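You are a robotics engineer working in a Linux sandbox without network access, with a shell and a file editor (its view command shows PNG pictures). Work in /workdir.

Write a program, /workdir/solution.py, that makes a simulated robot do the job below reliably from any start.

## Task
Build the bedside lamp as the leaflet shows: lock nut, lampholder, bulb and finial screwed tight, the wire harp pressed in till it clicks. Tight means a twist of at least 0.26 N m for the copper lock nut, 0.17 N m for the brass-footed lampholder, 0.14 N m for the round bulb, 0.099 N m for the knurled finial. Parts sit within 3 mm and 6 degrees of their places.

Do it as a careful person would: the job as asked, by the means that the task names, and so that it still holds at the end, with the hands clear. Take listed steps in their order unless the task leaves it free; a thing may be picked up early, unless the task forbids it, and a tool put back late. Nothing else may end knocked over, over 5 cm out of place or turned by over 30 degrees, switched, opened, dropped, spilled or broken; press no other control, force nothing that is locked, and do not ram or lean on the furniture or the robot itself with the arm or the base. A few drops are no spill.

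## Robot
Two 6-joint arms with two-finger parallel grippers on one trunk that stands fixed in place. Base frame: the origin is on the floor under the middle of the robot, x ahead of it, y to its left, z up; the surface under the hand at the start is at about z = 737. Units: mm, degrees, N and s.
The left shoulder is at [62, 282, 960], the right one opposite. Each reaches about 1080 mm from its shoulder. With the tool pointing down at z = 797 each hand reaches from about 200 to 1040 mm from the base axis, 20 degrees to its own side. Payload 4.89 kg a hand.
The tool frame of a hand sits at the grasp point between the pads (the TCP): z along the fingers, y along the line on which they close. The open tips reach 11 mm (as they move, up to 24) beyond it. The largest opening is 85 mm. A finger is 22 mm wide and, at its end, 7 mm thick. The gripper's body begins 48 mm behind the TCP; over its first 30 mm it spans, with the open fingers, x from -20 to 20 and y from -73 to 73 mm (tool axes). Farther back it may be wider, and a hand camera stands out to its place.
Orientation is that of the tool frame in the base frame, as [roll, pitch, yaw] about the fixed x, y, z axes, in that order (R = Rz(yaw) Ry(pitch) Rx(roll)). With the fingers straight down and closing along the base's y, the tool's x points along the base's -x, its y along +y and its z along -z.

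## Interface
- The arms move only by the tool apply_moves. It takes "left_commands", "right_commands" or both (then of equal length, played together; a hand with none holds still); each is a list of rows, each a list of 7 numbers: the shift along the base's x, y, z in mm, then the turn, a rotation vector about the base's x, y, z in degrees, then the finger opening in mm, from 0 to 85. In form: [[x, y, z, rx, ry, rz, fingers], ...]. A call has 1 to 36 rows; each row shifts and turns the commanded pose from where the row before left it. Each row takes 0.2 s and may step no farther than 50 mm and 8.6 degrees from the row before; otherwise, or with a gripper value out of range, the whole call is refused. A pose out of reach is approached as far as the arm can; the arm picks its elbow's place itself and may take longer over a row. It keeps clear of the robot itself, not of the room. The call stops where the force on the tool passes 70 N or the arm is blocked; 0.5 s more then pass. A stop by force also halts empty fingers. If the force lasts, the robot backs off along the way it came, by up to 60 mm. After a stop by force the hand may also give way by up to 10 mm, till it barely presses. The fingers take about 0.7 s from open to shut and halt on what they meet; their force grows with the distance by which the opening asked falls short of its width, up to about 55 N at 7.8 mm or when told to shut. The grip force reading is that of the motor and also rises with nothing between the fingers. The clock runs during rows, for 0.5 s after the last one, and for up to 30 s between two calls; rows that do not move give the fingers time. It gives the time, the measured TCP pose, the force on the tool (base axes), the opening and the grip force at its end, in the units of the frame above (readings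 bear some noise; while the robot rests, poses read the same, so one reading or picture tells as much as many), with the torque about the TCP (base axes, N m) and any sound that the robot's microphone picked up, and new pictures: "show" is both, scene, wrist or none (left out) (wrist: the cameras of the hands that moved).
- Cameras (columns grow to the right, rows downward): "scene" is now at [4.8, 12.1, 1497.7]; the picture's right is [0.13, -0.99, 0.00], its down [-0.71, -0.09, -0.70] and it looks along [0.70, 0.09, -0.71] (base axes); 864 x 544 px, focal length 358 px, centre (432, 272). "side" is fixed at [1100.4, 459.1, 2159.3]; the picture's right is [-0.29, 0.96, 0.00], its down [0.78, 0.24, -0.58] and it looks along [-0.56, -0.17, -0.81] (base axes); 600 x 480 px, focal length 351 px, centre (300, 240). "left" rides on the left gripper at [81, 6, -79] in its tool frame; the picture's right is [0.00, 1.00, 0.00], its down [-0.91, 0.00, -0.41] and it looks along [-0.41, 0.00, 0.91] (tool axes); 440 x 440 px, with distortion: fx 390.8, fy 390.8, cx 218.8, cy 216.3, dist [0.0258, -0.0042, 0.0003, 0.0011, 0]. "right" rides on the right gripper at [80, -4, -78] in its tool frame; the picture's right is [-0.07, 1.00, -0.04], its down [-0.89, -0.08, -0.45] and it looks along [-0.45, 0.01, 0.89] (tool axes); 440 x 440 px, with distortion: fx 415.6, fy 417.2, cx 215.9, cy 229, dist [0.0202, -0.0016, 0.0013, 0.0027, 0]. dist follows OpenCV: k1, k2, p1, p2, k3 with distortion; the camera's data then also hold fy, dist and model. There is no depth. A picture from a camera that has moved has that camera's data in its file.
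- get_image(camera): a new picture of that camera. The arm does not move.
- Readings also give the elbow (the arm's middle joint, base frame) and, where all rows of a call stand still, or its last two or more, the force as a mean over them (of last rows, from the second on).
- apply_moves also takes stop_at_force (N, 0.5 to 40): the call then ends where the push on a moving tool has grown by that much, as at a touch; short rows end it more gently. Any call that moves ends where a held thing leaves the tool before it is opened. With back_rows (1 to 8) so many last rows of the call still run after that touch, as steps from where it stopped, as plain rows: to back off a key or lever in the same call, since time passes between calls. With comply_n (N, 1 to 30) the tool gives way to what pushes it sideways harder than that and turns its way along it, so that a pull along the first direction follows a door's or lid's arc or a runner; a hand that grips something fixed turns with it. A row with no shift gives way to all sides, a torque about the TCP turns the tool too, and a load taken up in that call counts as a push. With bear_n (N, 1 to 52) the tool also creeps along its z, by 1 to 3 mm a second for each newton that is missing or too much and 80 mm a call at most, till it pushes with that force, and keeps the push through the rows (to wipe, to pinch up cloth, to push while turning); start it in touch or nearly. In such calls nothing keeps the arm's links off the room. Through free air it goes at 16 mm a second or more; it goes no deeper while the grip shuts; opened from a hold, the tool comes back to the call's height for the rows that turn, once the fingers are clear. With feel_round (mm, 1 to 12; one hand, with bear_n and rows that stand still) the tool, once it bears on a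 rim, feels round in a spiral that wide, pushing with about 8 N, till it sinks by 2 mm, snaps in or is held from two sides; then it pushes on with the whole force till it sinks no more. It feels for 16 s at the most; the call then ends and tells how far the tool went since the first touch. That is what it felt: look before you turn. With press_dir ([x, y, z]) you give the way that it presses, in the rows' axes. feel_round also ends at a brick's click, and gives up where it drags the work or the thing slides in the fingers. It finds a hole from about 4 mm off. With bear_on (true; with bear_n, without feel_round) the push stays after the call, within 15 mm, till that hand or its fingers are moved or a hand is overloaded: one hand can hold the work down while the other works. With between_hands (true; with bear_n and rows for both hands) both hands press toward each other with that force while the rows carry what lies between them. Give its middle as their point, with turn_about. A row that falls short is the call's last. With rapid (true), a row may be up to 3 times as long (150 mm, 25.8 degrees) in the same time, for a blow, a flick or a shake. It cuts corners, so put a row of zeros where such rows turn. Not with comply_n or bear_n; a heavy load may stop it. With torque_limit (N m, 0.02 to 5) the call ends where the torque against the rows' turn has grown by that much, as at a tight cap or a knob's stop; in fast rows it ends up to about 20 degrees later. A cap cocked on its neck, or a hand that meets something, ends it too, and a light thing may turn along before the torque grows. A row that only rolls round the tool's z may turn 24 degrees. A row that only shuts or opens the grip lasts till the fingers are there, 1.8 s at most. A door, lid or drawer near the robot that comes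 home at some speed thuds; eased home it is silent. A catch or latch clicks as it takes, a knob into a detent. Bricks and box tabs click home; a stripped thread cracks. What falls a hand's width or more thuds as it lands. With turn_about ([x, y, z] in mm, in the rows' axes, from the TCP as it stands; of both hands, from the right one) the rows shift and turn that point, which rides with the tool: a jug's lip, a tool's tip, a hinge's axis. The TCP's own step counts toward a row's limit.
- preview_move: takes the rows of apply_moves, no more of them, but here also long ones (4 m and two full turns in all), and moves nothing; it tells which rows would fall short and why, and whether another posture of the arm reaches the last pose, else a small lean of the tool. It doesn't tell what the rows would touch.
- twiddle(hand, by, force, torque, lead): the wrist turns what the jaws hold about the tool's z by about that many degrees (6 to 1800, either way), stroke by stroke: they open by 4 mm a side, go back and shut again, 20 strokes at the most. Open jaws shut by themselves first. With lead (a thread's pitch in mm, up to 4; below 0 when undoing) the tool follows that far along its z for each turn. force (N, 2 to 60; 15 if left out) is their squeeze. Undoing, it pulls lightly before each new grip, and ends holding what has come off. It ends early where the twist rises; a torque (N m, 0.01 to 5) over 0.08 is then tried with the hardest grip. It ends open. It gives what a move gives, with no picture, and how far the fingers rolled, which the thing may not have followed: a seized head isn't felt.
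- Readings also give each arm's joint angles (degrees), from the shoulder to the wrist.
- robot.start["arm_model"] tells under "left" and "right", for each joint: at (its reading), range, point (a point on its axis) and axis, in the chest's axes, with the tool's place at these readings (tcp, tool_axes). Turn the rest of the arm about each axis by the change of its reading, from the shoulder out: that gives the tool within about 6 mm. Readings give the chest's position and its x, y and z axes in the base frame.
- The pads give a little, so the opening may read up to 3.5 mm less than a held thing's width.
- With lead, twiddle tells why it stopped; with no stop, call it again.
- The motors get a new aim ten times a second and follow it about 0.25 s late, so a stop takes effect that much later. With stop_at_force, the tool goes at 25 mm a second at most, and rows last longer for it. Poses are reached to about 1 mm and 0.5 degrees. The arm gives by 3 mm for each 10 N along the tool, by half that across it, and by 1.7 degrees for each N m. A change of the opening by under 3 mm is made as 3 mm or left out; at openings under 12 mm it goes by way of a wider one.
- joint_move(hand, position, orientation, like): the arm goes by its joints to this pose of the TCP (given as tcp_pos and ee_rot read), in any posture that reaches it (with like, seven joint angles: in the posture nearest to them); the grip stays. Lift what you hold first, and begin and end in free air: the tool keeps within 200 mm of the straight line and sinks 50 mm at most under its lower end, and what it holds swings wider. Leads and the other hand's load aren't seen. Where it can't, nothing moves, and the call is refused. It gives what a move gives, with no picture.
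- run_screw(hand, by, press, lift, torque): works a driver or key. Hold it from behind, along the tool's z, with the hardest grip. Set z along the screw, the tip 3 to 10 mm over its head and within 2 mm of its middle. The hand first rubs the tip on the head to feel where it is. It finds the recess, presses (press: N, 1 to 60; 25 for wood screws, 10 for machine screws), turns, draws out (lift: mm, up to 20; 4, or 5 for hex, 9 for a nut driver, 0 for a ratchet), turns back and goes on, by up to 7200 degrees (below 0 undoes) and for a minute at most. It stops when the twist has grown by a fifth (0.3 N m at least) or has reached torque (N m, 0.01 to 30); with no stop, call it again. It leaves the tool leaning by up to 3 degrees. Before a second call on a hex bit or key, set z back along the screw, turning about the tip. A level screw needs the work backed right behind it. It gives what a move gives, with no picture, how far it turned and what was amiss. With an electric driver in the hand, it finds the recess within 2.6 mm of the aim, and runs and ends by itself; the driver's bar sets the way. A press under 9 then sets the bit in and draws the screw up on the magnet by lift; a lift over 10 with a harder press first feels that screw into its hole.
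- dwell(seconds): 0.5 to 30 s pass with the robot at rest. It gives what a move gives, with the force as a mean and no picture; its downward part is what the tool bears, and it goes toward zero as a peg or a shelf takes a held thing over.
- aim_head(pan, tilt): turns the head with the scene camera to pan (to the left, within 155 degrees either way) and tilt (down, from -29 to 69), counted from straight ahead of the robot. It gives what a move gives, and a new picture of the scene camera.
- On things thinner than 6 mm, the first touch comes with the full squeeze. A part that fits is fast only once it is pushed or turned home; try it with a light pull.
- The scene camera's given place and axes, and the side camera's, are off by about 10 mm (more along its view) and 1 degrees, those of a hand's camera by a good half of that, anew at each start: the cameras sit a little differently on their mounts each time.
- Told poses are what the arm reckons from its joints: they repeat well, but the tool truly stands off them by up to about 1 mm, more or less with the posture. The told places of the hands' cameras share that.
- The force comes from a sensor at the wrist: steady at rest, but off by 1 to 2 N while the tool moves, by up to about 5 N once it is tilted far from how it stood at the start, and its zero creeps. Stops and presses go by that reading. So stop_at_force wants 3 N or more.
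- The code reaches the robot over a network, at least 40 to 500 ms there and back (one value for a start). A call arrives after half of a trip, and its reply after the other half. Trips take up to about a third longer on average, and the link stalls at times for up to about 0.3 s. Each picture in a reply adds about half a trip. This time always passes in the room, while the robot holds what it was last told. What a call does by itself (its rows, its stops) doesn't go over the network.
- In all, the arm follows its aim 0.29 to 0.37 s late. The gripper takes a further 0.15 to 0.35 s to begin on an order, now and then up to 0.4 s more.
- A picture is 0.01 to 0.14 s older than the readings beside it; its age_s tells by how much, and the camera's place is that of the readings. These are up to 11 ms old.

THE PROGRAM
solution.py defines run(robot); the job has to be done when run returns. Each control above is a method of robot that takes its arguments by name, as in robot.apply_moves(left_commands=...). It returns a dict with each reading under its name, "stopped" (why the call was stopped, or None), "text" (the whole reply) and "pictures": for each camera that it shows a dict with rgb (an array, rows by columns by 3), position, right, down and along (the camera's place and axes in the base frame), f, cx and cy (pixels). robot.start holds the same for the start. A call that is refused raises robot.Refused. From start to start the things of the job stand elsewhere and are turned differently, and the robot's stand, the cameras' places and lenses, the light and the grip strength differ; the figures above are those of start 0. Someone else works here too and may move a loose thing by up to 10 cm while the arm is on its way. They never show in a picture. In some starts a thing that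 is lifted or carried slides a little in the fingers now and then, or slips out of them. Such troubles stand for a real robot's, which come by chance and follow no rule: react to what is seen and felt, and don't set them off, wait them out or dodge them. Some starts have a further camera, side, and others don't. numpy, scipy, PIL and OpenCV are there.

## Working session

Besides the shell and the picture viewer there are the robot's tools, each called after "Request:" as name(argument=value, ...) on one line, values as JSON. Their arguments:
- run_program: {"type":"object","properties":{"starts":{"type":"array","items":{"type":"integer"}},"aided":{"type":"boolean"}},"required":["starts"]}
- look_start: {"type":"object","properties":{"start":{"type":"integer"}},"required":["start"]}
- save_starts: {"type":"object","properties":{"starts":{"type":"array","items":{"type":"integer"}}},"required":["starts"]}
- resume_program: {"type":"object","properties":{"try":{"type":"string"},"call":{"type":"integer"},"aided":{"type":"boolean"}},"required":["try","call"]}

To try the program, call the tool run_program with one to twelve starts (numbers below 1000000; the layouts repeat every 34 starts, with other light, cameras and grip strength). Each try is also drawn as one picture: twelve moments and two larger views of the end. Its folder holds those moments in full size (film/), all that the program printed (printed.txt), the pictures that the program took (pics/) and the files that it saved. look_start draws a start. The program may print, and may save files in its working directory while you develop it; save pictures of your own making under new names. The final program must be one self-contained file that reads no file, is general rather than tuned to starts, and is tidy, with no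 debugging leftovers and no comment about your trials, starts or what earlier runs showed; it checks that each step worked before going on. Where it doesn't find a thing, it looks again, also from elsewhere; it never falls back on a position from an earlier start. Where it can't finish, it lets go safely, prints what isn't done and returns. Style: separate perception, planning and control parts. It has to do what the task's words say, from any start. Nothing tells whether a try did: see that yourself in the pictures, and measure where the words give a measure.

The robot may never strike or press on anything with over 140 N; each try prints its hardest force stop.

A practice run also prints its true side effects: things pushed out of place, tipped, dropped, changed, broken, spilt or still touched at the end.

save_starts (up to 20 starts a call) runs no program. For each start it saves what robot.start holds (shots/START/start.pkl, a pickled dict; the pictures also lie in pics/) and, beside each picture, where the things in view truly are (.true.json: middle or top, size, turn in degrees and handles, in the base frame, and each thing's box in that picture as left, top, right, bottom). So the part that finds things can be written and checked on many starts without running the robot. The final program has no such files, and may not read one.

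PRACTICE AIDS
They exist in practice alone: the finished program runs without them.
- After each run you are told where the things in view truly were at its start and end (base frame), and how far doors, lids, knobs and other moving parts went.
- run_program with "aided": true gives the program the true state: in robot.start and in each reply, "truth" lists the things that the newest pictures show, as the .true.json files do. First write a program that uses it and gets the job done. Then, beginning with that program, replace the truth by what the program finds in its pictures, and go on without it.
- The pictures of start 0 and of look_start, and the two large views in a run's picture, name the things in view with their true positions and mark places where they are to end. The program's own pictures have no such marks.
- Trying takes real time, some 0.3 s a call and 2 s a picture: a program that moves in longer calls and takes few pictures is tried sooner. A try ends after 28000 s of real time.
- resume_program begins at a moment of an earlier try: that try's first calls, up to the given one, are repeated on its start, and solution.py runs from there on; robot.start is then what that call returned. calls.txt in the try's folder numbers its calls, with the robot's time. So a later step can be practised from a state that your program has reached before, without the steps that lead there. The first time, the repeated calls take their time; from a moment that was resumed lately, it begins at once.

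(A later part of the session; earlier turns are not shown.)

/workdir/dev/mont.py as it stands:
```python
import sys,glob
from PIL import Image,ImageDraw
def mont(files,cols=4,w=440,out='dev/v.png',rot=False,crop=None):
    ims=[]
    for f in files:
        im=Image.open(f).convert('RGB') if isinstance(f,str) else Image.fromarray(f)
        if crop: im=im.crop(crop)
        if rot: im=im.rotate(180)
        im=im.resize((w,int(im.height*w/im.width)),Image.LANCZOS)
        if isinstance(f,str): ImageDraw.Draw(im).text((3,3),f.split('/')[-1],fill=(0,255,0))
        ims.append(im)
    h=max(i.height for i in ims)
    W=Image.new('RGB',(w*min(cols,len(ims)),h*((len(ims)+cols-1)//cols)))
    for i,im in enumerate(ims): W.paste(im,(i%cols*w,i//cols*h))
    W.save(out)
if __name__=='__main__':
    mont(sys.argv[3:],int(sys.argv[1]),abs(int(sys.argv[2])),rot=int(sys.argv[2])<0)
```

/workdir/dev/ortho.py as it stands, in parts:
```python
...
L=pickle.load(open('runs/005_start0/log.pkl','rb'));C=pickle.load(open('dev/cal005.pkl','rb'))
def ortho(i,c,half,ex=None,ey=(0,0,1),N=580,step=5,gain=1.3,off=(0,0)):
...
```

Request:
run_program(starts=[5,6,7,8,9,10,11,12,13,14,15,16], aided=true)

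```text
start 5: the program ran to its end; ended at 49 s after 39 calls; force stops 0; side effects: none; picture: runs/016_start5/film.png
truly, at the start (base frame, mm): round lamp foot middle [841.0, 68.0, 836.0], turned -79.0 degrees; brass foot cup middle [695.0, 213.0, 752.0], turned 81.0 degrees; maple barrel middle [694.0, 47.0, 760.0], turned -79.0 degrees; brass ring middle [764.0, -67.0, 750.0], turned -157.0 degrees; glazed ball middle [684.0, 329.0, 767.0], turned -34.0 degrees; brass ring middle [751.0, 178.0, 750.0], turned 101.0 degrees; walnut cone middle [786.0, 254.0, 759.0], turned -12.0 degrees; black neck sleeve middle [902.0, -247.0, 753.0], turned -179.0 degrees; harp saddle middle [771.0, -258.0, 754.0], turned 60.0 degrees; linen shade middle [928.0, 253.0, 792.0], turned -155.0 degrees; copper lock nut middle [797.0, 370.0, 751.0], turned -180.0 degrees; brass-footed lampholder middle [828.0, -30.0, 761.0], turned 175.0 degrees; round bulb middle [792.0, -177.0, 763.0], turned -63.0 degrees; wire harp middle [915.0, -98.0, 814.0], turned -91.0 degrees; knurled finial middle [962.0, -31.0, 754.0], turned -132.0 degrees; lantern pane middle [661.0, 517.0, 812.0], turned -91.0 degrees
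truly, at the end (base frame, mm): round lamp foot middle [841.0, 68.0, 836.0], turned -79.0 degrees; brass foot cup middle [695.0, 213.0, 752.0], turned 81.0 degrees; brass ring middle [751.0, 178.0, 750.0], turned 101.0 degrees; walnut cone middle [786.0, 254.0, 759.0], turned -12.0 degrees; black neck sleeve middle [902.0, -247.0, 753.0], turned -179.0 degrees; harp saddle middle [771.0, -258.0, 754.0], turned 60.0 degrees; linen shade middle [928.0, 253.0, 792.0], turned -155.0 degrees; brass-footed lampholder middle [828.0, -30.0, 761.0], turned 175.0 degrees; round bulb middle [792.0, -177.0, 763.0], turned -63.0 degrees; wire harp middle [915.0, -98.0, 814.0], turned -91.0 degrees; knurled finial middle [962.0, -31.0, 754.0], turned -132.0 degrees; leaflet middle [1124.0, 44.0, 875.0], turned -92.0 degrees

start 6: the program ran to its end; ended at 46 s after 39 calls; force stops 0; side effects: none; picture: runs/016_start6/film.png
truly, at the start (base frame, mm): round lamp foot middle [858.0, 23.0, 837.0], turned 11.0 degrees; brass foot cup middle [758.0, 199.0, 754.0], turned 33.0 degrees; maple barrel middle [678.0, -36.0, 762.0], turned 23.0 degrees; brass ring middle [652.0, 327.0, 752.0], turned 124.0 degrees; glazed ball middle [789.0, -73.0, 769.0], turned 150.0 degrees; brass ring middle [645.0, 112.0, 752.0], turned 122.0 degrees; walnut cone middle [672.0, 25.0, 761.0], turned -88.0 degrees; black neck sleeve middle [704.0, 176.0, 755.0], turned -115.0 degrees; harp saddle middle [663.0, -186.0, 756.0], turned 52.0 degrees; linen shade middle [917.0, 207.0, 793.0], turned 81.0 degrees; copper lock nut middle [806.0, -168.0, 753.0], turned 72.0 degrees; brass-footed lampholder middle [829.0, 311.0, 763.0], turned 169.0 degrees; round bulb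 middle [932.0, -227.0, 765.0], turned 167.0 degrees; wire harp middle [894.0, -130.0, 816.0], turned -92.0 degrees; knurled finial middle [755.0, 93.0, 756.0], turned 12.0 degrees; lantern pane middle [656.0, 492.0, 813.0], turned -92.0 degrees
truly, at the end (base frame, mm): round lamp foot middle [858.0, 23.0, 837.0], turned 11.0 degrees; brass foot cup middle [758.0, 199.0, 754.0], turned 33.0 degrees; maple barrel middle [678.0, -36.0, 762.0], turned 23.0 degrees; brass ring middle [652.0, 327.0, 752.0], turned 124.0 degrees; glazed ball middle [789.0, -73.0, 769.0], turned 150.0 degrees; brass ring middle [645.0, 112.0, 752.0], turned 122.0 degrees; walnut cone middle [672.0, 25.0, 761.0], turned -88.0 degrees; black neck sleeve middle [704.0, 176.0, 755.0], turned -115.0 degrees; harp saddle middle [663.0, -186.0, 756.0], turned 52.0 degrees; linen shade middle [917.0, 207.0, 793.0], turned 81.0 degrees; brass-footed lampholder middle [829.0, 311.0, 763.0], turned 169.0 degrees; round bulb middle [932.0, -227.0, 765.0], turned 167.0 degrees; wire harp middle [894.0, -130.0, 816.0], turned -92.0 degrees; knurled finial middle [755.0, 93.0, 756.0], turned 12.0 degrees; leaflet middle [1109.0, 37.0, 882.0], turned -91.0 degrees; orange duster middle [780.0, -469.0, 750.0], its own corners [[632.0, -333.0, 749.0], [641.0, -615.0, 749.0], [928.0, -605.0, 749.0], [919.0, -324.0, 749.0]], 99% lying open

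start 7: the program ran to its end; ended at 49 s after 39 calls; force stops 0; side effects: none; picture: runs/016_start7/film.png
truly, at the start (base frame, mm): round lamp foot middle [816.0, 127.0, 840.0], turned -71.0 degrees; brass foot cup middle [838.0, 257.0, 755.0], turned -12.0 degrees; maple barrel middle [631.0, 28.0, 762.0], turned 45.0 degrees; brass ring middle [753.0, -9.0, 753.0], turned 110.0 degrees; glazed ball middle [601.0, 287.0, 770.0], turned -98.0 degrees; brass ring middle [903.0, 164.0, 753.0], turned -155.0 degrees; walnut cone middle [601.0, 365.0, 761.0], turned -147.0 degrees; black neck sleeve middle [740.0, 250.0, 756.0], turned -82.0 degrees; harp saddle middle [937.0, -175.0, 757.0], turned 156.0 degrees; linen shade middle [793.0, 389.0, 795.0], turned -110.0 degrees; copper lock nut middle [683.0, 244.0, 754.0], turned -163.0 degrees; brass-footed lampholder middle [672.0, 439.0, 764.0], turned 44.0 degrees; round bulb middle [766.0, -86.0, 765.0], turned 60.0 degrees; wire harp middle [874.0, -21.0, 817.0], turned -86.0 degrees; knurled finial middle [815.0, 0.0, 756.0], turned 71.0 degrees; lantern pane middle [704.0, 581.0, 810.0], turned -86.0 degrees
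truly, at the end (base frame, mm): round lamp foot middle [816.0, 127.0, 840.0], turned -71.0 degrees; brass foot cup middle [838.0, 257.0, 755.0], turned -12.0 degrees; maple barrel middle [631.0, 28.0, 762.0], turned 45.0 degrees; brass ring middle [753.0, -9.0, 753.0], turned 110.0 degrees; brass ring middle [903.0, 164.0, 753.0], turned -155.0 degrees; harp saddle middle [937.0, -175.0, 757.0], turned 156.0 degrees; linen shade middle [793.0, 389.0, 795.0], turned -110.0 degrees; brass-footed lampholder middle [672.0, 439.0, 764.0], turned 44.0 degrees; round bulb middle [766.0, -86.0, 765.0], turned 60.0 degrees; wire harp middle [874.0, -21.0, 817.0], turned -86.0 degrees; knurled finial middle [815.0, 0.0, 756.0], turned 71.0 degrees; leaflet middle [1065.0, 155.0, 877.0], turned -91.0 degrees; orange duster middle [796.0, -370.0, 750.0], its own corners [[635.0, -251.0, 750.0], [673.0, -530.0, 750.0], [958.0, -491.0, 750.0], [919.0, -212.0, 750.0]], 99% lying open

start 8: the program ran to its end; ended at 50 s after 39 calls; force stops 0; side effects: none; picture: runs/016_start8/film.png
truly, at the start (base frame, mm): round lamp foot middle [878.0, -5.0, 830.0], turned -93.0 degrees; brass foot cup middle [757.0, 243.0, 744.0], turned -19.0 degrees; maple barrel middle [777.0, 345.0, 751.0], turned -68.0 degrees; brass ring middle [798.0, -162.0, 742.0], turned 3.0 degrees; glazed ball middle [842.0, -112.0, 759.0], turned 30.0 degrees; brass ring middle [689.0, 204.0, 742.0], turned 80.0 degrees; walnut cone middle [658.0, -130.0, 750.0], turned 151.0 degrees; black neck sleeve middle [673.0, 40.0, 745.0], turned -176.0 degrees; harp saddle middle [771.0, -55.0, 746.0], turned -47.0 degrees; linen shade middle [899.0, 261.0, 784.0], turned -86.0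 degrees; copper lock nut middle [982.0, 154.0, 743.0], turned -5.0 degrees; brass-footed lampholder middle [727.0, 98.0, 753.0], turned -64.0 degrees; round bulb middle [798.0, -9.0, 755.0], turned 16.0 degrees; wire harp middle [904.0, -172.0, 807.0], turned -95.0 degrees; knurled finial middle [877.0, -326.0, 745.0], turned -42.0 degrees; lantern pane middle [742.0, 455.0, 804.0], turned -95.0 degrees
truly, at the end (base frame, mm): round lamp foot middle [878.0, -5.0, 830.0], turned -93.0 degrees; brass foot cup middle [757.0, 243.0, 744.0], turned -19.0 degrees; maple barrel middle [777.0, 345.0, 751.0], turned -68.0 degrees; brass ring middle [798.0, -162.0, 742.0], turned 3.0 degrees; glazed ball middle [842.0, -112.0, 759.0], turned 30.0 degrees; brass ring middle [689.0, 204.0, 742.0], turned 80.0 degrees; walnut cone middle [658.0, -130.0, 750.0], turned 151.0 degrees; black neck sleeve middle [673.0, 40.0, 745.0], turned -176.0 degrees; harp saddle middle [771.0, -55.0, 746.0], turned -47.0 degrees; linen shade middle [899.0, 261.0, 784.0], turned -86.0 degrees; copper lock nut middle [982.0, 154.0, 743.0], turned -5.0 degrees; brass-footed lampholder middle [727.0, 98.0, 753.0], turned -64.0 degrees; round bulb middle [798.0, -9.0, 755.0], turned 16.0 degrees; wire harp middle [904.0, -172.0, 807.0], turned -95.0 degrees; knurled finial middle [877.0, -326.0, 745.0], turned -42.0 degrees; leaflet middle [1129.0, -20.0, 874.0], turned -95.0 degrees

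start 9: the program ran to its end; ended at 53 s after 39 calls; force stops 0; side effects: none; picture: runs/016_start9/film.png
truly, at the start (base frame, mm): round lamp foot middle [896.0, 48.0, 824.0], turned -115.0 degrees; brass foot cup middle [732.0, 261.0, 742.0], turned -166.0 degrees; maple barrel middle [753.0, -124.0, 749.0], turned 116.0 degrees; brass ring middle [721.0, 128.0, 740.0], turned 46.0 degrees; glazed ball middle [873.0, 313.0, 757.0], turned -144.0 degrees; brass ring middle [624.0, -236.0, 740.0], turned 45.0 degrees; walnut cone middle [632.0, -125.0, 748.0], turned -58.0 degrees; black neck sleeve middle [745.0, -269.0, 743.0], turned 16.0 degrees; harp saddle middle [955.0, -163.0, 744.0], turned 98.0 degrees; linen shade middle [890.0, 205.0, 781.0], turned -166.0 degrees; copper lock nut middle [715.0, -43.0, 741.0], turned -146.0 degrees; brass-footed lampholder middle [669.0, 18.0, 751.0], turned -70.0 degrees; round bulb middle [777.0, -322.0, 753.0], turned -88.0 degrees; wire harp middle [891.0, -140.0, 802.0], turned -92.0 degrees; knurled finial middle [650.0, -50.0, 744.0], turned 156.0 degrees; lantern pane middle [700.0, 479.0, 796.0], turned -92.0 degrees
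truly, at the end (base frame, mm): round lamp foot middle [896.0, 48.0, 824.0], turned -115.0 degrees; brass foot cup middle [732.0, 261.0, 742.0], turned -166.0 degrees; maple barrel middle [753.0, -124.0, 749.0], turned 116.0 degrees; brass ring middle [721.0, 128.0, 740.0], turned 46.0 degrees; glazed ball middle [873.0, 313.0, 757.0], turned -144.0 degrees; brass ring middle [624.0, -236.0, 740.0], turned 45.0 degrees; walnut cone middle [632.0, -125.0, 748.0], turned -58.0 degrees; black neck sleeve middle [745.0, -269.0, 743.0], turned 16.0 degrees; harp saddle middle [955.0, -163.0, 744.0], turned 98.0 degrees; linen shade middle [890.0, 205.0, 781.0], turned -166.0 degrees; brass-footed lampholder middle [669.0, 18.0, 751.0], turned -70.0 degrees; round bulb middle [777.0, -322.0, 753.0], turned -88.0 degrees; wire harp middle [891.0, -140.0, 802.0], turned -92.0 degrees; leaflet middle [1107.0, 16.0, 872.0], turned -90.0 degrees; orange duster middle [778.0, -479.0, 738.0], its own corners [[630.0, -344.0, 737.0], [640.0, -626.0, 737.0], [928.0, -615.0, 737.0], [917.0, -334.0, 737.0]], 99% lying open

start 10: the program ran to its end; ended at 60 s after 39 calls; force stops 0; side effects: none; picture: runs/016_start10/film.png
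truly, at the start (base frame, mm): round lamp foot middle [839.0, 115.0, 831.0], turned 0.0 degrees; brass foot cup middle [726.0, -89.0, 747.0], turned -1.0 degrees; maple barrel middle [681.0, 359.0, 754.0], turned 3.0 degrees; brass ring middle [937.0, 145.0, 745.0], turned -76.0 degrees; glazed ball middle [774.0, 324.0, 762.0], turned -158.0 degrees; brass ring middle [798.0, -223.0, 745.0], turned 27.0 degrees; walnut cone middle [995.0, -152.0, 753.0], turned 97.0 degrees; black neck sleeve middle [642.0, 152.0, 748.0], turned -139.0 degrees; harp saddle middle [736.0, 31.0, 749.0], turned -20.0 degrees; linen shade middle [887.0, 322.0, 786.0], turned -87.0 degrees; copper lock nut middle [781.0, -25.0, 746.0], turned 90.0 degrees; brass-footed lampholder middle [742.0, 111.0, 756.0], turned -30.0 degrees; round bulb middle [871.0, -45.0, 757.0], turned 93.0 degrees; wire harp middle [914.0, -71.0, 809.0], turned -88.0 degrees; knurled finial middle [694.0, -15.0, 749.0], turned 4.0 degrees; lantern pane middle [636.0, 532.0, 808.0], turned -88.0 degrees
truly, at the end (base frame, mm): round lamp foot middle [839.0, 115.0, 831.0], turned 0.0 degrees; brass foot cup middle [726.0, -89.0, 747.0], turned -1.0 degrees; brass ring middle [937.0, 145.0, 745.0], turned -76.0 degrees; glazed ball middle [774.0, 324.0, 762.0], turned -158.0 degrees; black neck sleeve middle [642.0, 152.0, 748.0], turned -139.0 degrees; harp saddle middle [736.0, 31.0, 749.0], turned -20.0 degrees; linen shade middle [887.0, 322.0, 786.0], turned -87.0 degrees; copper lock nut middle [781.0, -25.0, 746.0], turned 90.0 degrees; brass-footed lampholder middle [742.0, 111.0, 756.0], turned -30.0 degrees; round bulb middle [871.0, -45.0, 757.0], turned 93.0 degrees; wire harp middle [914.0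, -71.0, 809.0], turned -88.0 degrees

start 11: the program ran to its end; ended at 54 s after 39 calls; force stops 0; side effects: none; picture: runs/016_start11/film.png
truly, at the start (base frame, mm): round lamp foot middle [884.0, 60.0, 836.0], turned -73.0 degrees; brass foot cup middle [721.0, 107.0, 744.0], turned -85.0 degrees; maple barrel middle [675.0, 202.0, 752.0], turned 84.0 degrees; brass ring middle [809.0, -201.0, 742.0], turned -24.0 degrees; glazed ball middle [701.0, 297.0, 760.0], turned 127.0 degrees; brass ring middle [949.0, -188.0, 742.0], turned 42.0 degrees; walnut cone middle [1059.0, -239.0, 751.0], turned 120.0 degrees; black neck sleeve middle [764.0, 288.0, 745.0], turned -57.0 degrees; harp saddle middle [661.0, 40.0, 746.0], turned -58.0 degrees; linen shade middle [898.0, 285.0, 787.0], turned -109.0 degrees; copper lock nut middle [739.0, -28.0, 743.0], turned -87.0 degrees; brass-footed lampholder middle [960.0, -86.0, 754.0], turned 99.0 degrees; round bulb middle [684.0, -141.0, 764.0], turned 93.0 degrees; wire harp middle [901.0, -107.0, 811.0], turned -91.0 degrees; knurled finial middle [631.0, -149.0, 746.0], turned 154.0 degrees; lantern pane middle [652.0, 505.0, 798.0], turned -91.0 degrees
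truly, at the end (base frame, mm): round lamp foot middle [884.0, 60.0, 836.0], turned -73.0 degrees; brass foot cup middle [721.0, 107.0, 744.0], turned -85.0 degrees; maple barrel middle [675.0, 202.0, 752.0], turned 84.0 degrees; brass ring middle [809.0, -201.0, 742.0], turned -24.0 degrees; glazed ball middle [701.0, 297.0, 760.0], turned 127.0 degrees; brass ring middle [949.0, -188.0, 742.0], turned 42.0 degrees; walnut cone middle [1059.0, -239.0, 751.0], turned 120.0 degrees; black neck sleeve middle [764.0, 288.0, 745.0], turned -57.0 degrees; linen shade middle [898.0, 285.0, 787.0], turned -109.0 degrees; brass-footed lampholder middle [960.0, -86.0, 754.0], turned 99.0 degrees; round bulb middle [684.0, -141.0, 764.0], turned 93.0 degrees; wire harp middle [901.0, -107.0, 811.0], turned -91.0 degrees; leaflet middle [1118.0, 61.0, 876.0], turned -91.0 degrees

start 12: the program ran to its end; ended at 45 s after 39 calls; force stops 0; side effects: none; picture: runs/016_start12/film.png
truly, at the start (base frame, mm): round lamp foot middle [884.0, 134.0, 827.0], turned 104.0 degrees; brass foot cup middle [664.0, 248.0, 744.0], turned -52.0 degrees; maple barrel middle [891.0, 285.0, 751.0], turned 170.0 degrees; brass ring middle [630.0, 81.0, 742.0], turned -125.0 degrees; glazed ball middle [964.0, 380.0, 759.0], turned 172.0 degrees; brass ring middle [849.0, -86.0, 742.0], turned 63.0 degrees; walnut cone middle [720.0, 155.0, 750.0], turned 77.0 degrees; black neck sleeve middle [669.0, 361.0, 744.0], turned -25.0 degrees; harp saddle middle [786.0, -63.0, 745.0], turned -149.0 degrees; linen shade middle [826.0, 384.0, 783.0], turned 83.0 degrees; copper lock nut middle [676.0, -77.0, 743.0], turned -15.0 degrees; brass-footed lampholder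 middle [696.0, 453.0, 752.0], turned -157.0 degrees; round bulb middle [969.0, -152.0, 761.0], turned 54.0 degrees; wire harp middle [915.0, -16.0, 805.0], turned -86.0 degrees; knurled finial middle [755.0, -191.0, 745.0], turned -5.0 degrees; lantern pane middle [665.0, 581.0, 797.0], turned -86.0 degrees
truly, at the end (base frame, mm): round lamp foot middle [884.0, 134.0, 827.0], turned 104.0 degrees; maple barrel middle [891.0, 285.0, 751.0], turned 170.0 degrees; glazed ball middle [964.0, 380.0, 759.0], turned 172.0 degrees; brass ring middle [849.0, -86.0, 742.0], turned 63.0 degrees; walnut cone middle [720.0, 155.0, 750.0], turned 77.0 degrees; harp saddle middle [786.0, -63.0, 745.0], turned -149.0 degrees; linen shade middle [826.0, 384.0, 783.0], turned 83.0 degrees; wire harp middle [915.0, -16.0, 805.0], turned -86.0 degrees; knurled finial middle [755.0, -191.0, 745.0], turned -5.0 degrees; leaflet middle [1116.0, 124.0, 863.0], turned -84.0 degrees

start 13: the program ran to its end; ended at 59 s after 39 calls; force stops 0; side effects: none; picture: runs/016_start13/film.png
truly, at the start (base frame, mm): round lamp foot middle [834.0, 36.0, 829.0], turned 172.0 degrees; brass foot cup middle [822.0, 152.0, 746.0], turned -20.0 degrees; maple barrel middle [713.0, 196.0, 754.0], turned 89.0 degrees; brass ring middle [628.0, 288.0, 744.0], turned -28.0 degrees; glazed ball middle [663.0, -218.0, 761.0], turned 149.0 degrees; brass ring middle [798.0, -180.0, 744.0], turned -155.0 degrees; walnut cone middle [957.0, -98.0, 753.0], turned -82.0 degrees; black neck sleeve middle [844.0, 243.0, 747.0], turned -18.0 degrees; harp saddle middle [890.0, 179.0, 748.0], turned 127.0 degrees; linen shade middle [871.0, 399.0, 785.0], turned -95.0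 degrees; copper lock nut middle [728.0, 314.0, 745.0], turned 23.0 degrees; brass-footed lampholder middle [691.0, 15.0, 755.0], turned 131.0 degrees; round bulb middle [675.0, -151.0, 757.0], turned -144.0 degrees; wire harp middle [880.0, -110.0, 807.0], turned -92.0 degrees; copper roof middle [526.0, 486.0, 773.0], turned -87.0 degrees; lantern pane middle [639.0, 511.0, 804.0], turned -92.0 degrees
truly, at the end (base frame, mm): round lamp foot middle [834.0, 36.0, 829.0], turned 172.0 degrees; brass foot cup middle [822.0, 152.0, 746.0], turned -20.0 degrees; maple barrel middle [713.0, 196.0, 754.0], turned 89.0 degrees; glazed ball middle [663.0, -218.0, 761.0], turned 149.0 degrees; brass ring middle [798.0, -180.0, 744.0], turned -155.0 degrees; walnut cone middle [957.0, -98.0, 753.0], turned -82.0 degrees; black neck sleeve middle [844.0, 243.0, 747.0], turned -18.0 degrees; harp saddle middle [890.0, 179.0, 748.0], turned 127.0 degrees; linen shade middle [871.0, 399.0, 785.0], turned -95.0 degrees; brass-footed lampholder middle [691.0, 15.0, 755.0], turned 131.0 degrees; round bulb middle [675.0, -151.0, 757.0], turned -144.0 degrees; wire harp middle [880.0, -110.0, 807.0], turned -92.0 degrees; knurled finial middle [947.0, 21.0, 748.0], turned -131.0 degrees; leaflet middle [1093.0, 64.0, 866.0], turned -91.0 degrees; orange duster middle [767.0, -449.0, 742.0], its own corners [[619.0, -314.0, 741.0], [629.0, -596.0, 741.0], [916.0, -585.0, 741.0], [905.0, -303.0, 741.0]], 99% lying open

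start 14: the program ran to its end; ended at 50 s after 39 calls; force stops 0; side effects: none; picture: runs/016_start14/film.png
truly, at the start (base frame, mm): round lamp foot middle [834.0, 189.0, 837.0], turned -73.0 degrees; brass foot cup middle [725.0, -70.0, 748.0], turned 116.0 degrees; maple barrel middle [694.0, 239.0, 756.0], turned 64.0 degrees; brass ring middle [683.0, -31.0, 746.0], turned -163.0 degrees; glazed ball middle [841.0, -168.0, 764.0], turned 79.0 degrees; brass ring middle [963.0, 119.0, 746.0], turned -51.0 degrees; walnut cone middle [842.0, 81.0, 755.0], turned 67.0 degrees; black neck sleeve middle [754.0, 283.0, 749.0], turned 74.0 degrees; harp saddle middle [810.0, -28.0, 750.0], turned -62.0 degrees; linen shade middle [868.0, 396.0, 790.0], turned 106.0 degrees; copper lock nut middle [715.0, 58.0, 747.0], turned -64.0 degrees; brass-footed lampholder middle [638.0, 368.0, 757.0], turned 27.0 degrees; round bulb middle [748.0, -68.0, 768.0], turned 24.0 degrees; wire harp middle [914.0, -28.0, 813.0], turned -86.0 degrees; knurled finial middle [968.0, 41.0, 750.0], turned -167.0 degrees; lantern pane middle [603.0, 560.0, 810.0], turned -86.0 degrees
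truly, at the end (base frame, mm): round lamp foot middle [834.0, 189.0, 837.0], turned -73.0 degrees; brass foot cup middle [725.0, -70.0, 748.0], turned 116.0 degrees; maple barrel middle [694.0, 239.0, 756.0], turned 64.0 degrees; brass ring middle [683.0, -31.0, 746.0], turned -163.0 degrees; glazed ball middle [841.0, -168.0, 764.0], turned 79.0 degrees; brass ring middle [963.0, 119.0, 746.0], turned -51.0 degrees; walnut cone middle [842.0, 81.0, 755.0], turned 67.0 degrees; black neck sleeve middle [754.0, 283.0, 749.0], turned 74.0 degrees; harp saddle middle [810.0, -28.0, 750.0], turned -62.0 degrees; linen shade middle [868.0, 396.0, 790.0], turned 106.0 degrees; copper lock nut middle [715.0, 58.0, 747.0], turned -64.0 degrees; brass-footed lampholder middle [638.0, 368.0, 757.0], turned 27.0 degrees; round bulb middle [748.0, -68.0, 768.0], turned 24.0 degrees; wire harp middle [914.0, -28.0, 813.0], turned -86.0 degrees; knurled finial middle [968.0, 41.0, 750.0], turned -167.0 degrees; leaflet middle [1115.0, 160.0, 877.0], turned -85.0 degrees

start 15: the program ran to its end; ended at 46 s after 39 calls; force stops 0; side effects: none; picture: runs/016_start15/film.png
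truly, at the start (base frame, mm): round lamp foot middle [821.0, 115.0, 828.0], turned -90.0 degrees; brass foot cup middle [713.0, 283.0, 739.0], turned -20.0 degrees; maple barrel middle [729.0, 392.0, 747.0], turned 111.0 degrees; brass ring middle [692.0, -133.0, 737.0], turned 139.0 degrees; glazed ball middle [617.0, 293.0, 755.0], turned 30.0 degrees; brass ring middle [730.0, -199.0, 737.0], turned 124.0 degrees; walnut cone middle [940.0, 136.0, 746.0], turned 46.0 degrees; black neck sleeve middle [637.0, 412.0, 740.0], turned 105.0 degrees; harp saddle middle [652.0, 143.0, 741.0], turned -128.0 degrees; linen shade middle [874.0, 357.0, 781.0], turned 174.0 degrees; copper lock nut middle [722.0, 121.0, 738.0], turned 108.0 degrees; brass-footed lampholder middle [800.0, -74.0, 749.0], turned -62.0 degrees; round bulb middle [819.0, -196.0, 750.0], turned -125.0 degrees; wire harp middle [887.0, -43.0, 805.0], turned -88.0 degrees; knurled finial middle [631.0, 18.0, 741.0], turned 120.0 degrees; lantern pane middle [697.0, 561.0, 800.0], turned -88.0 degrees
truly, at the end (base frame, mm): round lamp foot middle [821.0, 115.0, 828.0], turned -90.0 degrees; brass foot cup middle [713.0, 283.0, 739.0], turned -20.0 degrees; maple barrel middle [729.0, 392.0, 747.0], turned 111.0 degrees; brass ring middle [692.0, -133.0, 737.0], turned 139.0 degrees; glazed ball middle [617.0, 293.0, 755.0], turned 30.0 degrees; brass ring middle [730.0, -199.0, 737.0], turned 124.0 degrees; walnut cone middle [940.0, 136.0, 746.0], turned 46.0 degrees; harp saddle middle [652.0, 143.0, 741.0], turned -128.0 degrees; linen shade middle [874.0, 357.0, 781.0], turned 174.0 degrees; copper lock nut middle [722.0, 121.0, 738.0], turned 108.0 degrees; brass-footed lampholder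 middle [800.0, -74.0, 749.0], turned -62.0 degrees; round bulb middle [819.0, -196.0, 750.0], turned -125.0 degrees; wire harp middle [887.0, -43.0, 805.0], turned -88.0 degrees; knurled finial middle [631.0, 18.0, 741.0], turned 120.0 degrees; leaflet middle [1089.0, 114.0, 868.0], turned -87.0 degrees

start 16: the program ran to its end; ended at 67 s after 39 calls; force stops 0; side effects: none; picture: runs/016_start16/film.png
truly, at the start (base frame, mm): round lamp foot middle [888.0, 266.0, 837.0], turned 73.0 degrees; brass foot cup middle [631.0, 151.0, 751.0], turned -47.0 degrees; maple barrel middle [627.0, 449.0, 759.0], turned -173.0 degrees; brass ring middle [662.0, 206.0, 749.0], turned 112.0 degrees; glazed ball middle [642.0, 349.0, 766.0], turned -120.0 degrees; brass ring middle [818.0, -39.0, 749.0], turned -134.0 degrees; walnut cone middle [708.0, 249.0, 758.0], turned 19.0 degrees; black neck sleeve middle [760.0, 354.0, 752.0], turned 27.0 degrees; harp saddle middle [679.0, 29.0, 753.0], turned -58.0 degrees; linen shade middle [859.0, 497.0, 792.0], turned -165.0 degrees; copper lock nut middle [972.0, -75.0, 750.0], turned 42.0 degrees; brass-footed lampholder middle [828.0, 34.0, 760.0], turned -103.0 degrees; round bulb middle [700.0, -70.0, 762.0], turned -46.0 degrees; wire harp middle [885.0, 31.0, 814.0], turned -86.0 degrees; knurled finial middle [765.0, 79.0, 753.0], turned -84.0 degrees; lantern pane middle [577.0, 620.0, 811.0], turned -86.0 degrees
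truly, at the end (base frame, mm): round lamp foot middle [888.0, 266.0, 837.0], turned 73.0 degrees; maple barrel middle [627.0, 449.0, 759.0], turned -173.0 degrees; glazed ball middle [642.0, 349.0, 766.0], turned -120.0 degrees; brass ring middle [818.0, -39.0, 749.0], turned -134.0 degrees; linen shade middle [859.0, 497.0, 792.0], turned -165.0 degrees; copper lock nut middle [972.0, -75.0, 750.0], turned 42.0 degrees; brass-footed lampholder middle [828.0, 34.0, 760.0], turned -103.0 degrees; wire harp middle [885.0, 31.0, 814.0], turned -86.0 degrees; knurled finial middle [765.0, 79.0, 753.0], turned -84.0 degrees; leaflet middle [1081.0, 199.0, 868.0], turned -89.0 degrees; orange duster middle [809.0, -320.0, 746.0], its own corners [[647.0, -202.0, 746.0], [687.0, -481.0, 746.0], [972.0, -439.0, 746.0], [931.0, -160.0, 746.0]], 99% lying open
```

```bash
cd /workdir; python3 - <<'E'
import pickle,numpy as np
from scipy.spatial.transform import Rotation as Rot
A=[]
for s in range(40):
    S=pickle.load(open(f'shots/{s}/start.pkl','rb'))
    for h in('left','right'):
        R=Rot.from_euler('xyz',S[h+'_ee_rot'],degrees=True).as_matrix();p=S['pictures'][h]
        c=(p['position']-S[h+'_tcp_pos'])@R;C=R.T@np.c_[p['right'],p['down'],p['along']];q=(np.array([0,0,20])-c)@C
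        A.append([*c,*C[:,2],p['f'],q[0]/q[2]*p['f']+p['cx'],q[1]/q[2]*p['f']+p['cy'],p['dist'][0]])
A=np.array(A);np.set_printoptions(suppress=True,precision=2,linewidth=150);print(A.min(0));print(A.mean(0));print(A.max(0))
E
```

```text
[ 74.8   -6.94 -80.01  -0.5   -0.07   0.86 332.6  162.78 272.63   0.02]
[ 80.26   0.07 -76.52  -0.43   0.     0.9  386.4  220.03 319.93   0.06]
[ 86.7    7.1  -69.4   -0.35   0.07   0.94 442.   278.19 383.88   0.1 ]
```

```bash
cd /workdir && python3 - <<'E'
import json,glob,collections,numpy as np
D=collections.defaultdict(list)
for s in range(40):
    seen={}
    for f in glob.glob(f'shots/{s}/pics/*.true.json'):
        for t in json.load(open(f))['things']: seen[t['name']]=t
    f=seen['round lamp foot'];sc=(f['size'][0]+f['size'][2])/(120+184.3)
    for n,t in seen.items():
        if 'size' in t: D[n].append([*np.array(t['size'])/sc,(t['centre'][2]-f['foot_top_z'][0])/sc,(t['foot_top_z'][1]-f['foot_top_z'][0])/sc])
for n,v in D.items(): print(n,len(v),np.mean(v,0).round(2),np.std(v,0).round(2))
E
python3 - <<'E'
import sys;sys.path.insert(0,'dev')
from ortho import *
T=737.3
for i in (15,16,17):print([(t['name'][-6:],t['centre'],t['yaw']) for t in L[i]['truth'] if t['name'][-4:] in('bulb','nial','lder','ddle')])
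mont([ortho(22,(641,57,T),30,off=(0,15)),ortho(21,(665,-36,T),30,off=(0,15)),ortho(30,(655,266,T),32,off=(0,22)),ortho(13,(619,-221,T),32,off=(0,8)),
ortho(18,(872,-143,T),80,(-.087,-.996,0),step=10,off=(0,75)),ortho(17,(800,-165,T+12),70,(0,-1,0),(1,0,0),step=5)],3,580)
E
```

```text
round lamp foot 40 [120.16 120.16 184.14  92.17 184.12] [0.21 0.21 0.21 0.36 0.45]
brass foot cup 40 [54.3  51.75 11.55  5.91 11.75] [0.32 0.26 0.31 0.45 0.49]
maple barrel 40 [46.51 44.28 27.17 13.73 27.31] [0.29 0.31 0.27 0.47 0.39]
brass ring 40 [29.12 27.67  7.82  4.06  7.94] [0.27 0.3  0.34 0.29 0.47]
glazed ball 40 [50.32 47.91 42.65 21.53 42.75] [0.32 0.27 0.26 0.37 0.45]
walnut cone 40 [40.65 38.64 25.18 12.75 25.38] [0.24 0.25 0.27 0.49 0.42]
black neck sleeve 38 [19.45 18.5  13.43  6.86 13.72] [0.29 0.28 0.25 0.45 0.46]
harp saddle 40 [82.42 19.42 15.41  7.94 15.61] [0.32 0.29 0.25 0.47 0.38]
linen shade 40 [147.4  143.67  92.9   46.61  93.1 ] [0.29 0.27 0.3  0.43 0.41]
copper lock nut 40 [23.23 22.1   9.7   4.99  9.8 ] [0.3  0.28 0.34 0.39 0.52]
brass-footed lampholder 40 [30.02 30.02 40.65 15.21 30.17] [0.28 0.28 0.24 0.42 0.46]
round bulb 40 [43.45 43.45 68.19 17.83 54.62] [0.27 0.27 0.29 2.57 2.9 ]
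wire harp 40 [ 85.83  17.42 131.01  69.42 135.1 ] [0.28 0.27 0.37 0.49 0.44]
knurled finial 39 [17.41 16.53 26.19  7.68 18.08] [0.27 0.28 0.27 0.45 0.53]
lantern pane 37 [ 93.16   3.   117.19  63.76 122.39] [5.02 0.1  6.34 3.45 6.62]
copper roof 2 [129.71 129.71  66.14  33.08  66.15] [3.68 3.68 1.59 1.31 2.63]
[('saddle', [776.0, -280.0, 746.0], -11.0), ('holder', [708.0, -160.0, 753.0], 69.0), ('d bulb', [796.0, -139.0, 755.0], -131.0), ('finial', [810.0, -216.0, 745.0], 173.0)]
[('saddle', [776.0, -280.0, 746.0], -11.0), ('holder', [708.0, -160.0, 753.0], 69.0), ('d bulb', [796.0, -139.0, 755.0], -131.0), ('finial', [810.0, -216.0, 745.0], 173.0)]
[('saddle', [776.0, -280.0, 746.0], -11.0), ('holder', [708.0, -160.0, 753.0], 69.0), ('d bulb', [796.0, -139.0, 755.0], -131.0), ('finial', [810.0, -216.0, 745.0], 173.0)]
```

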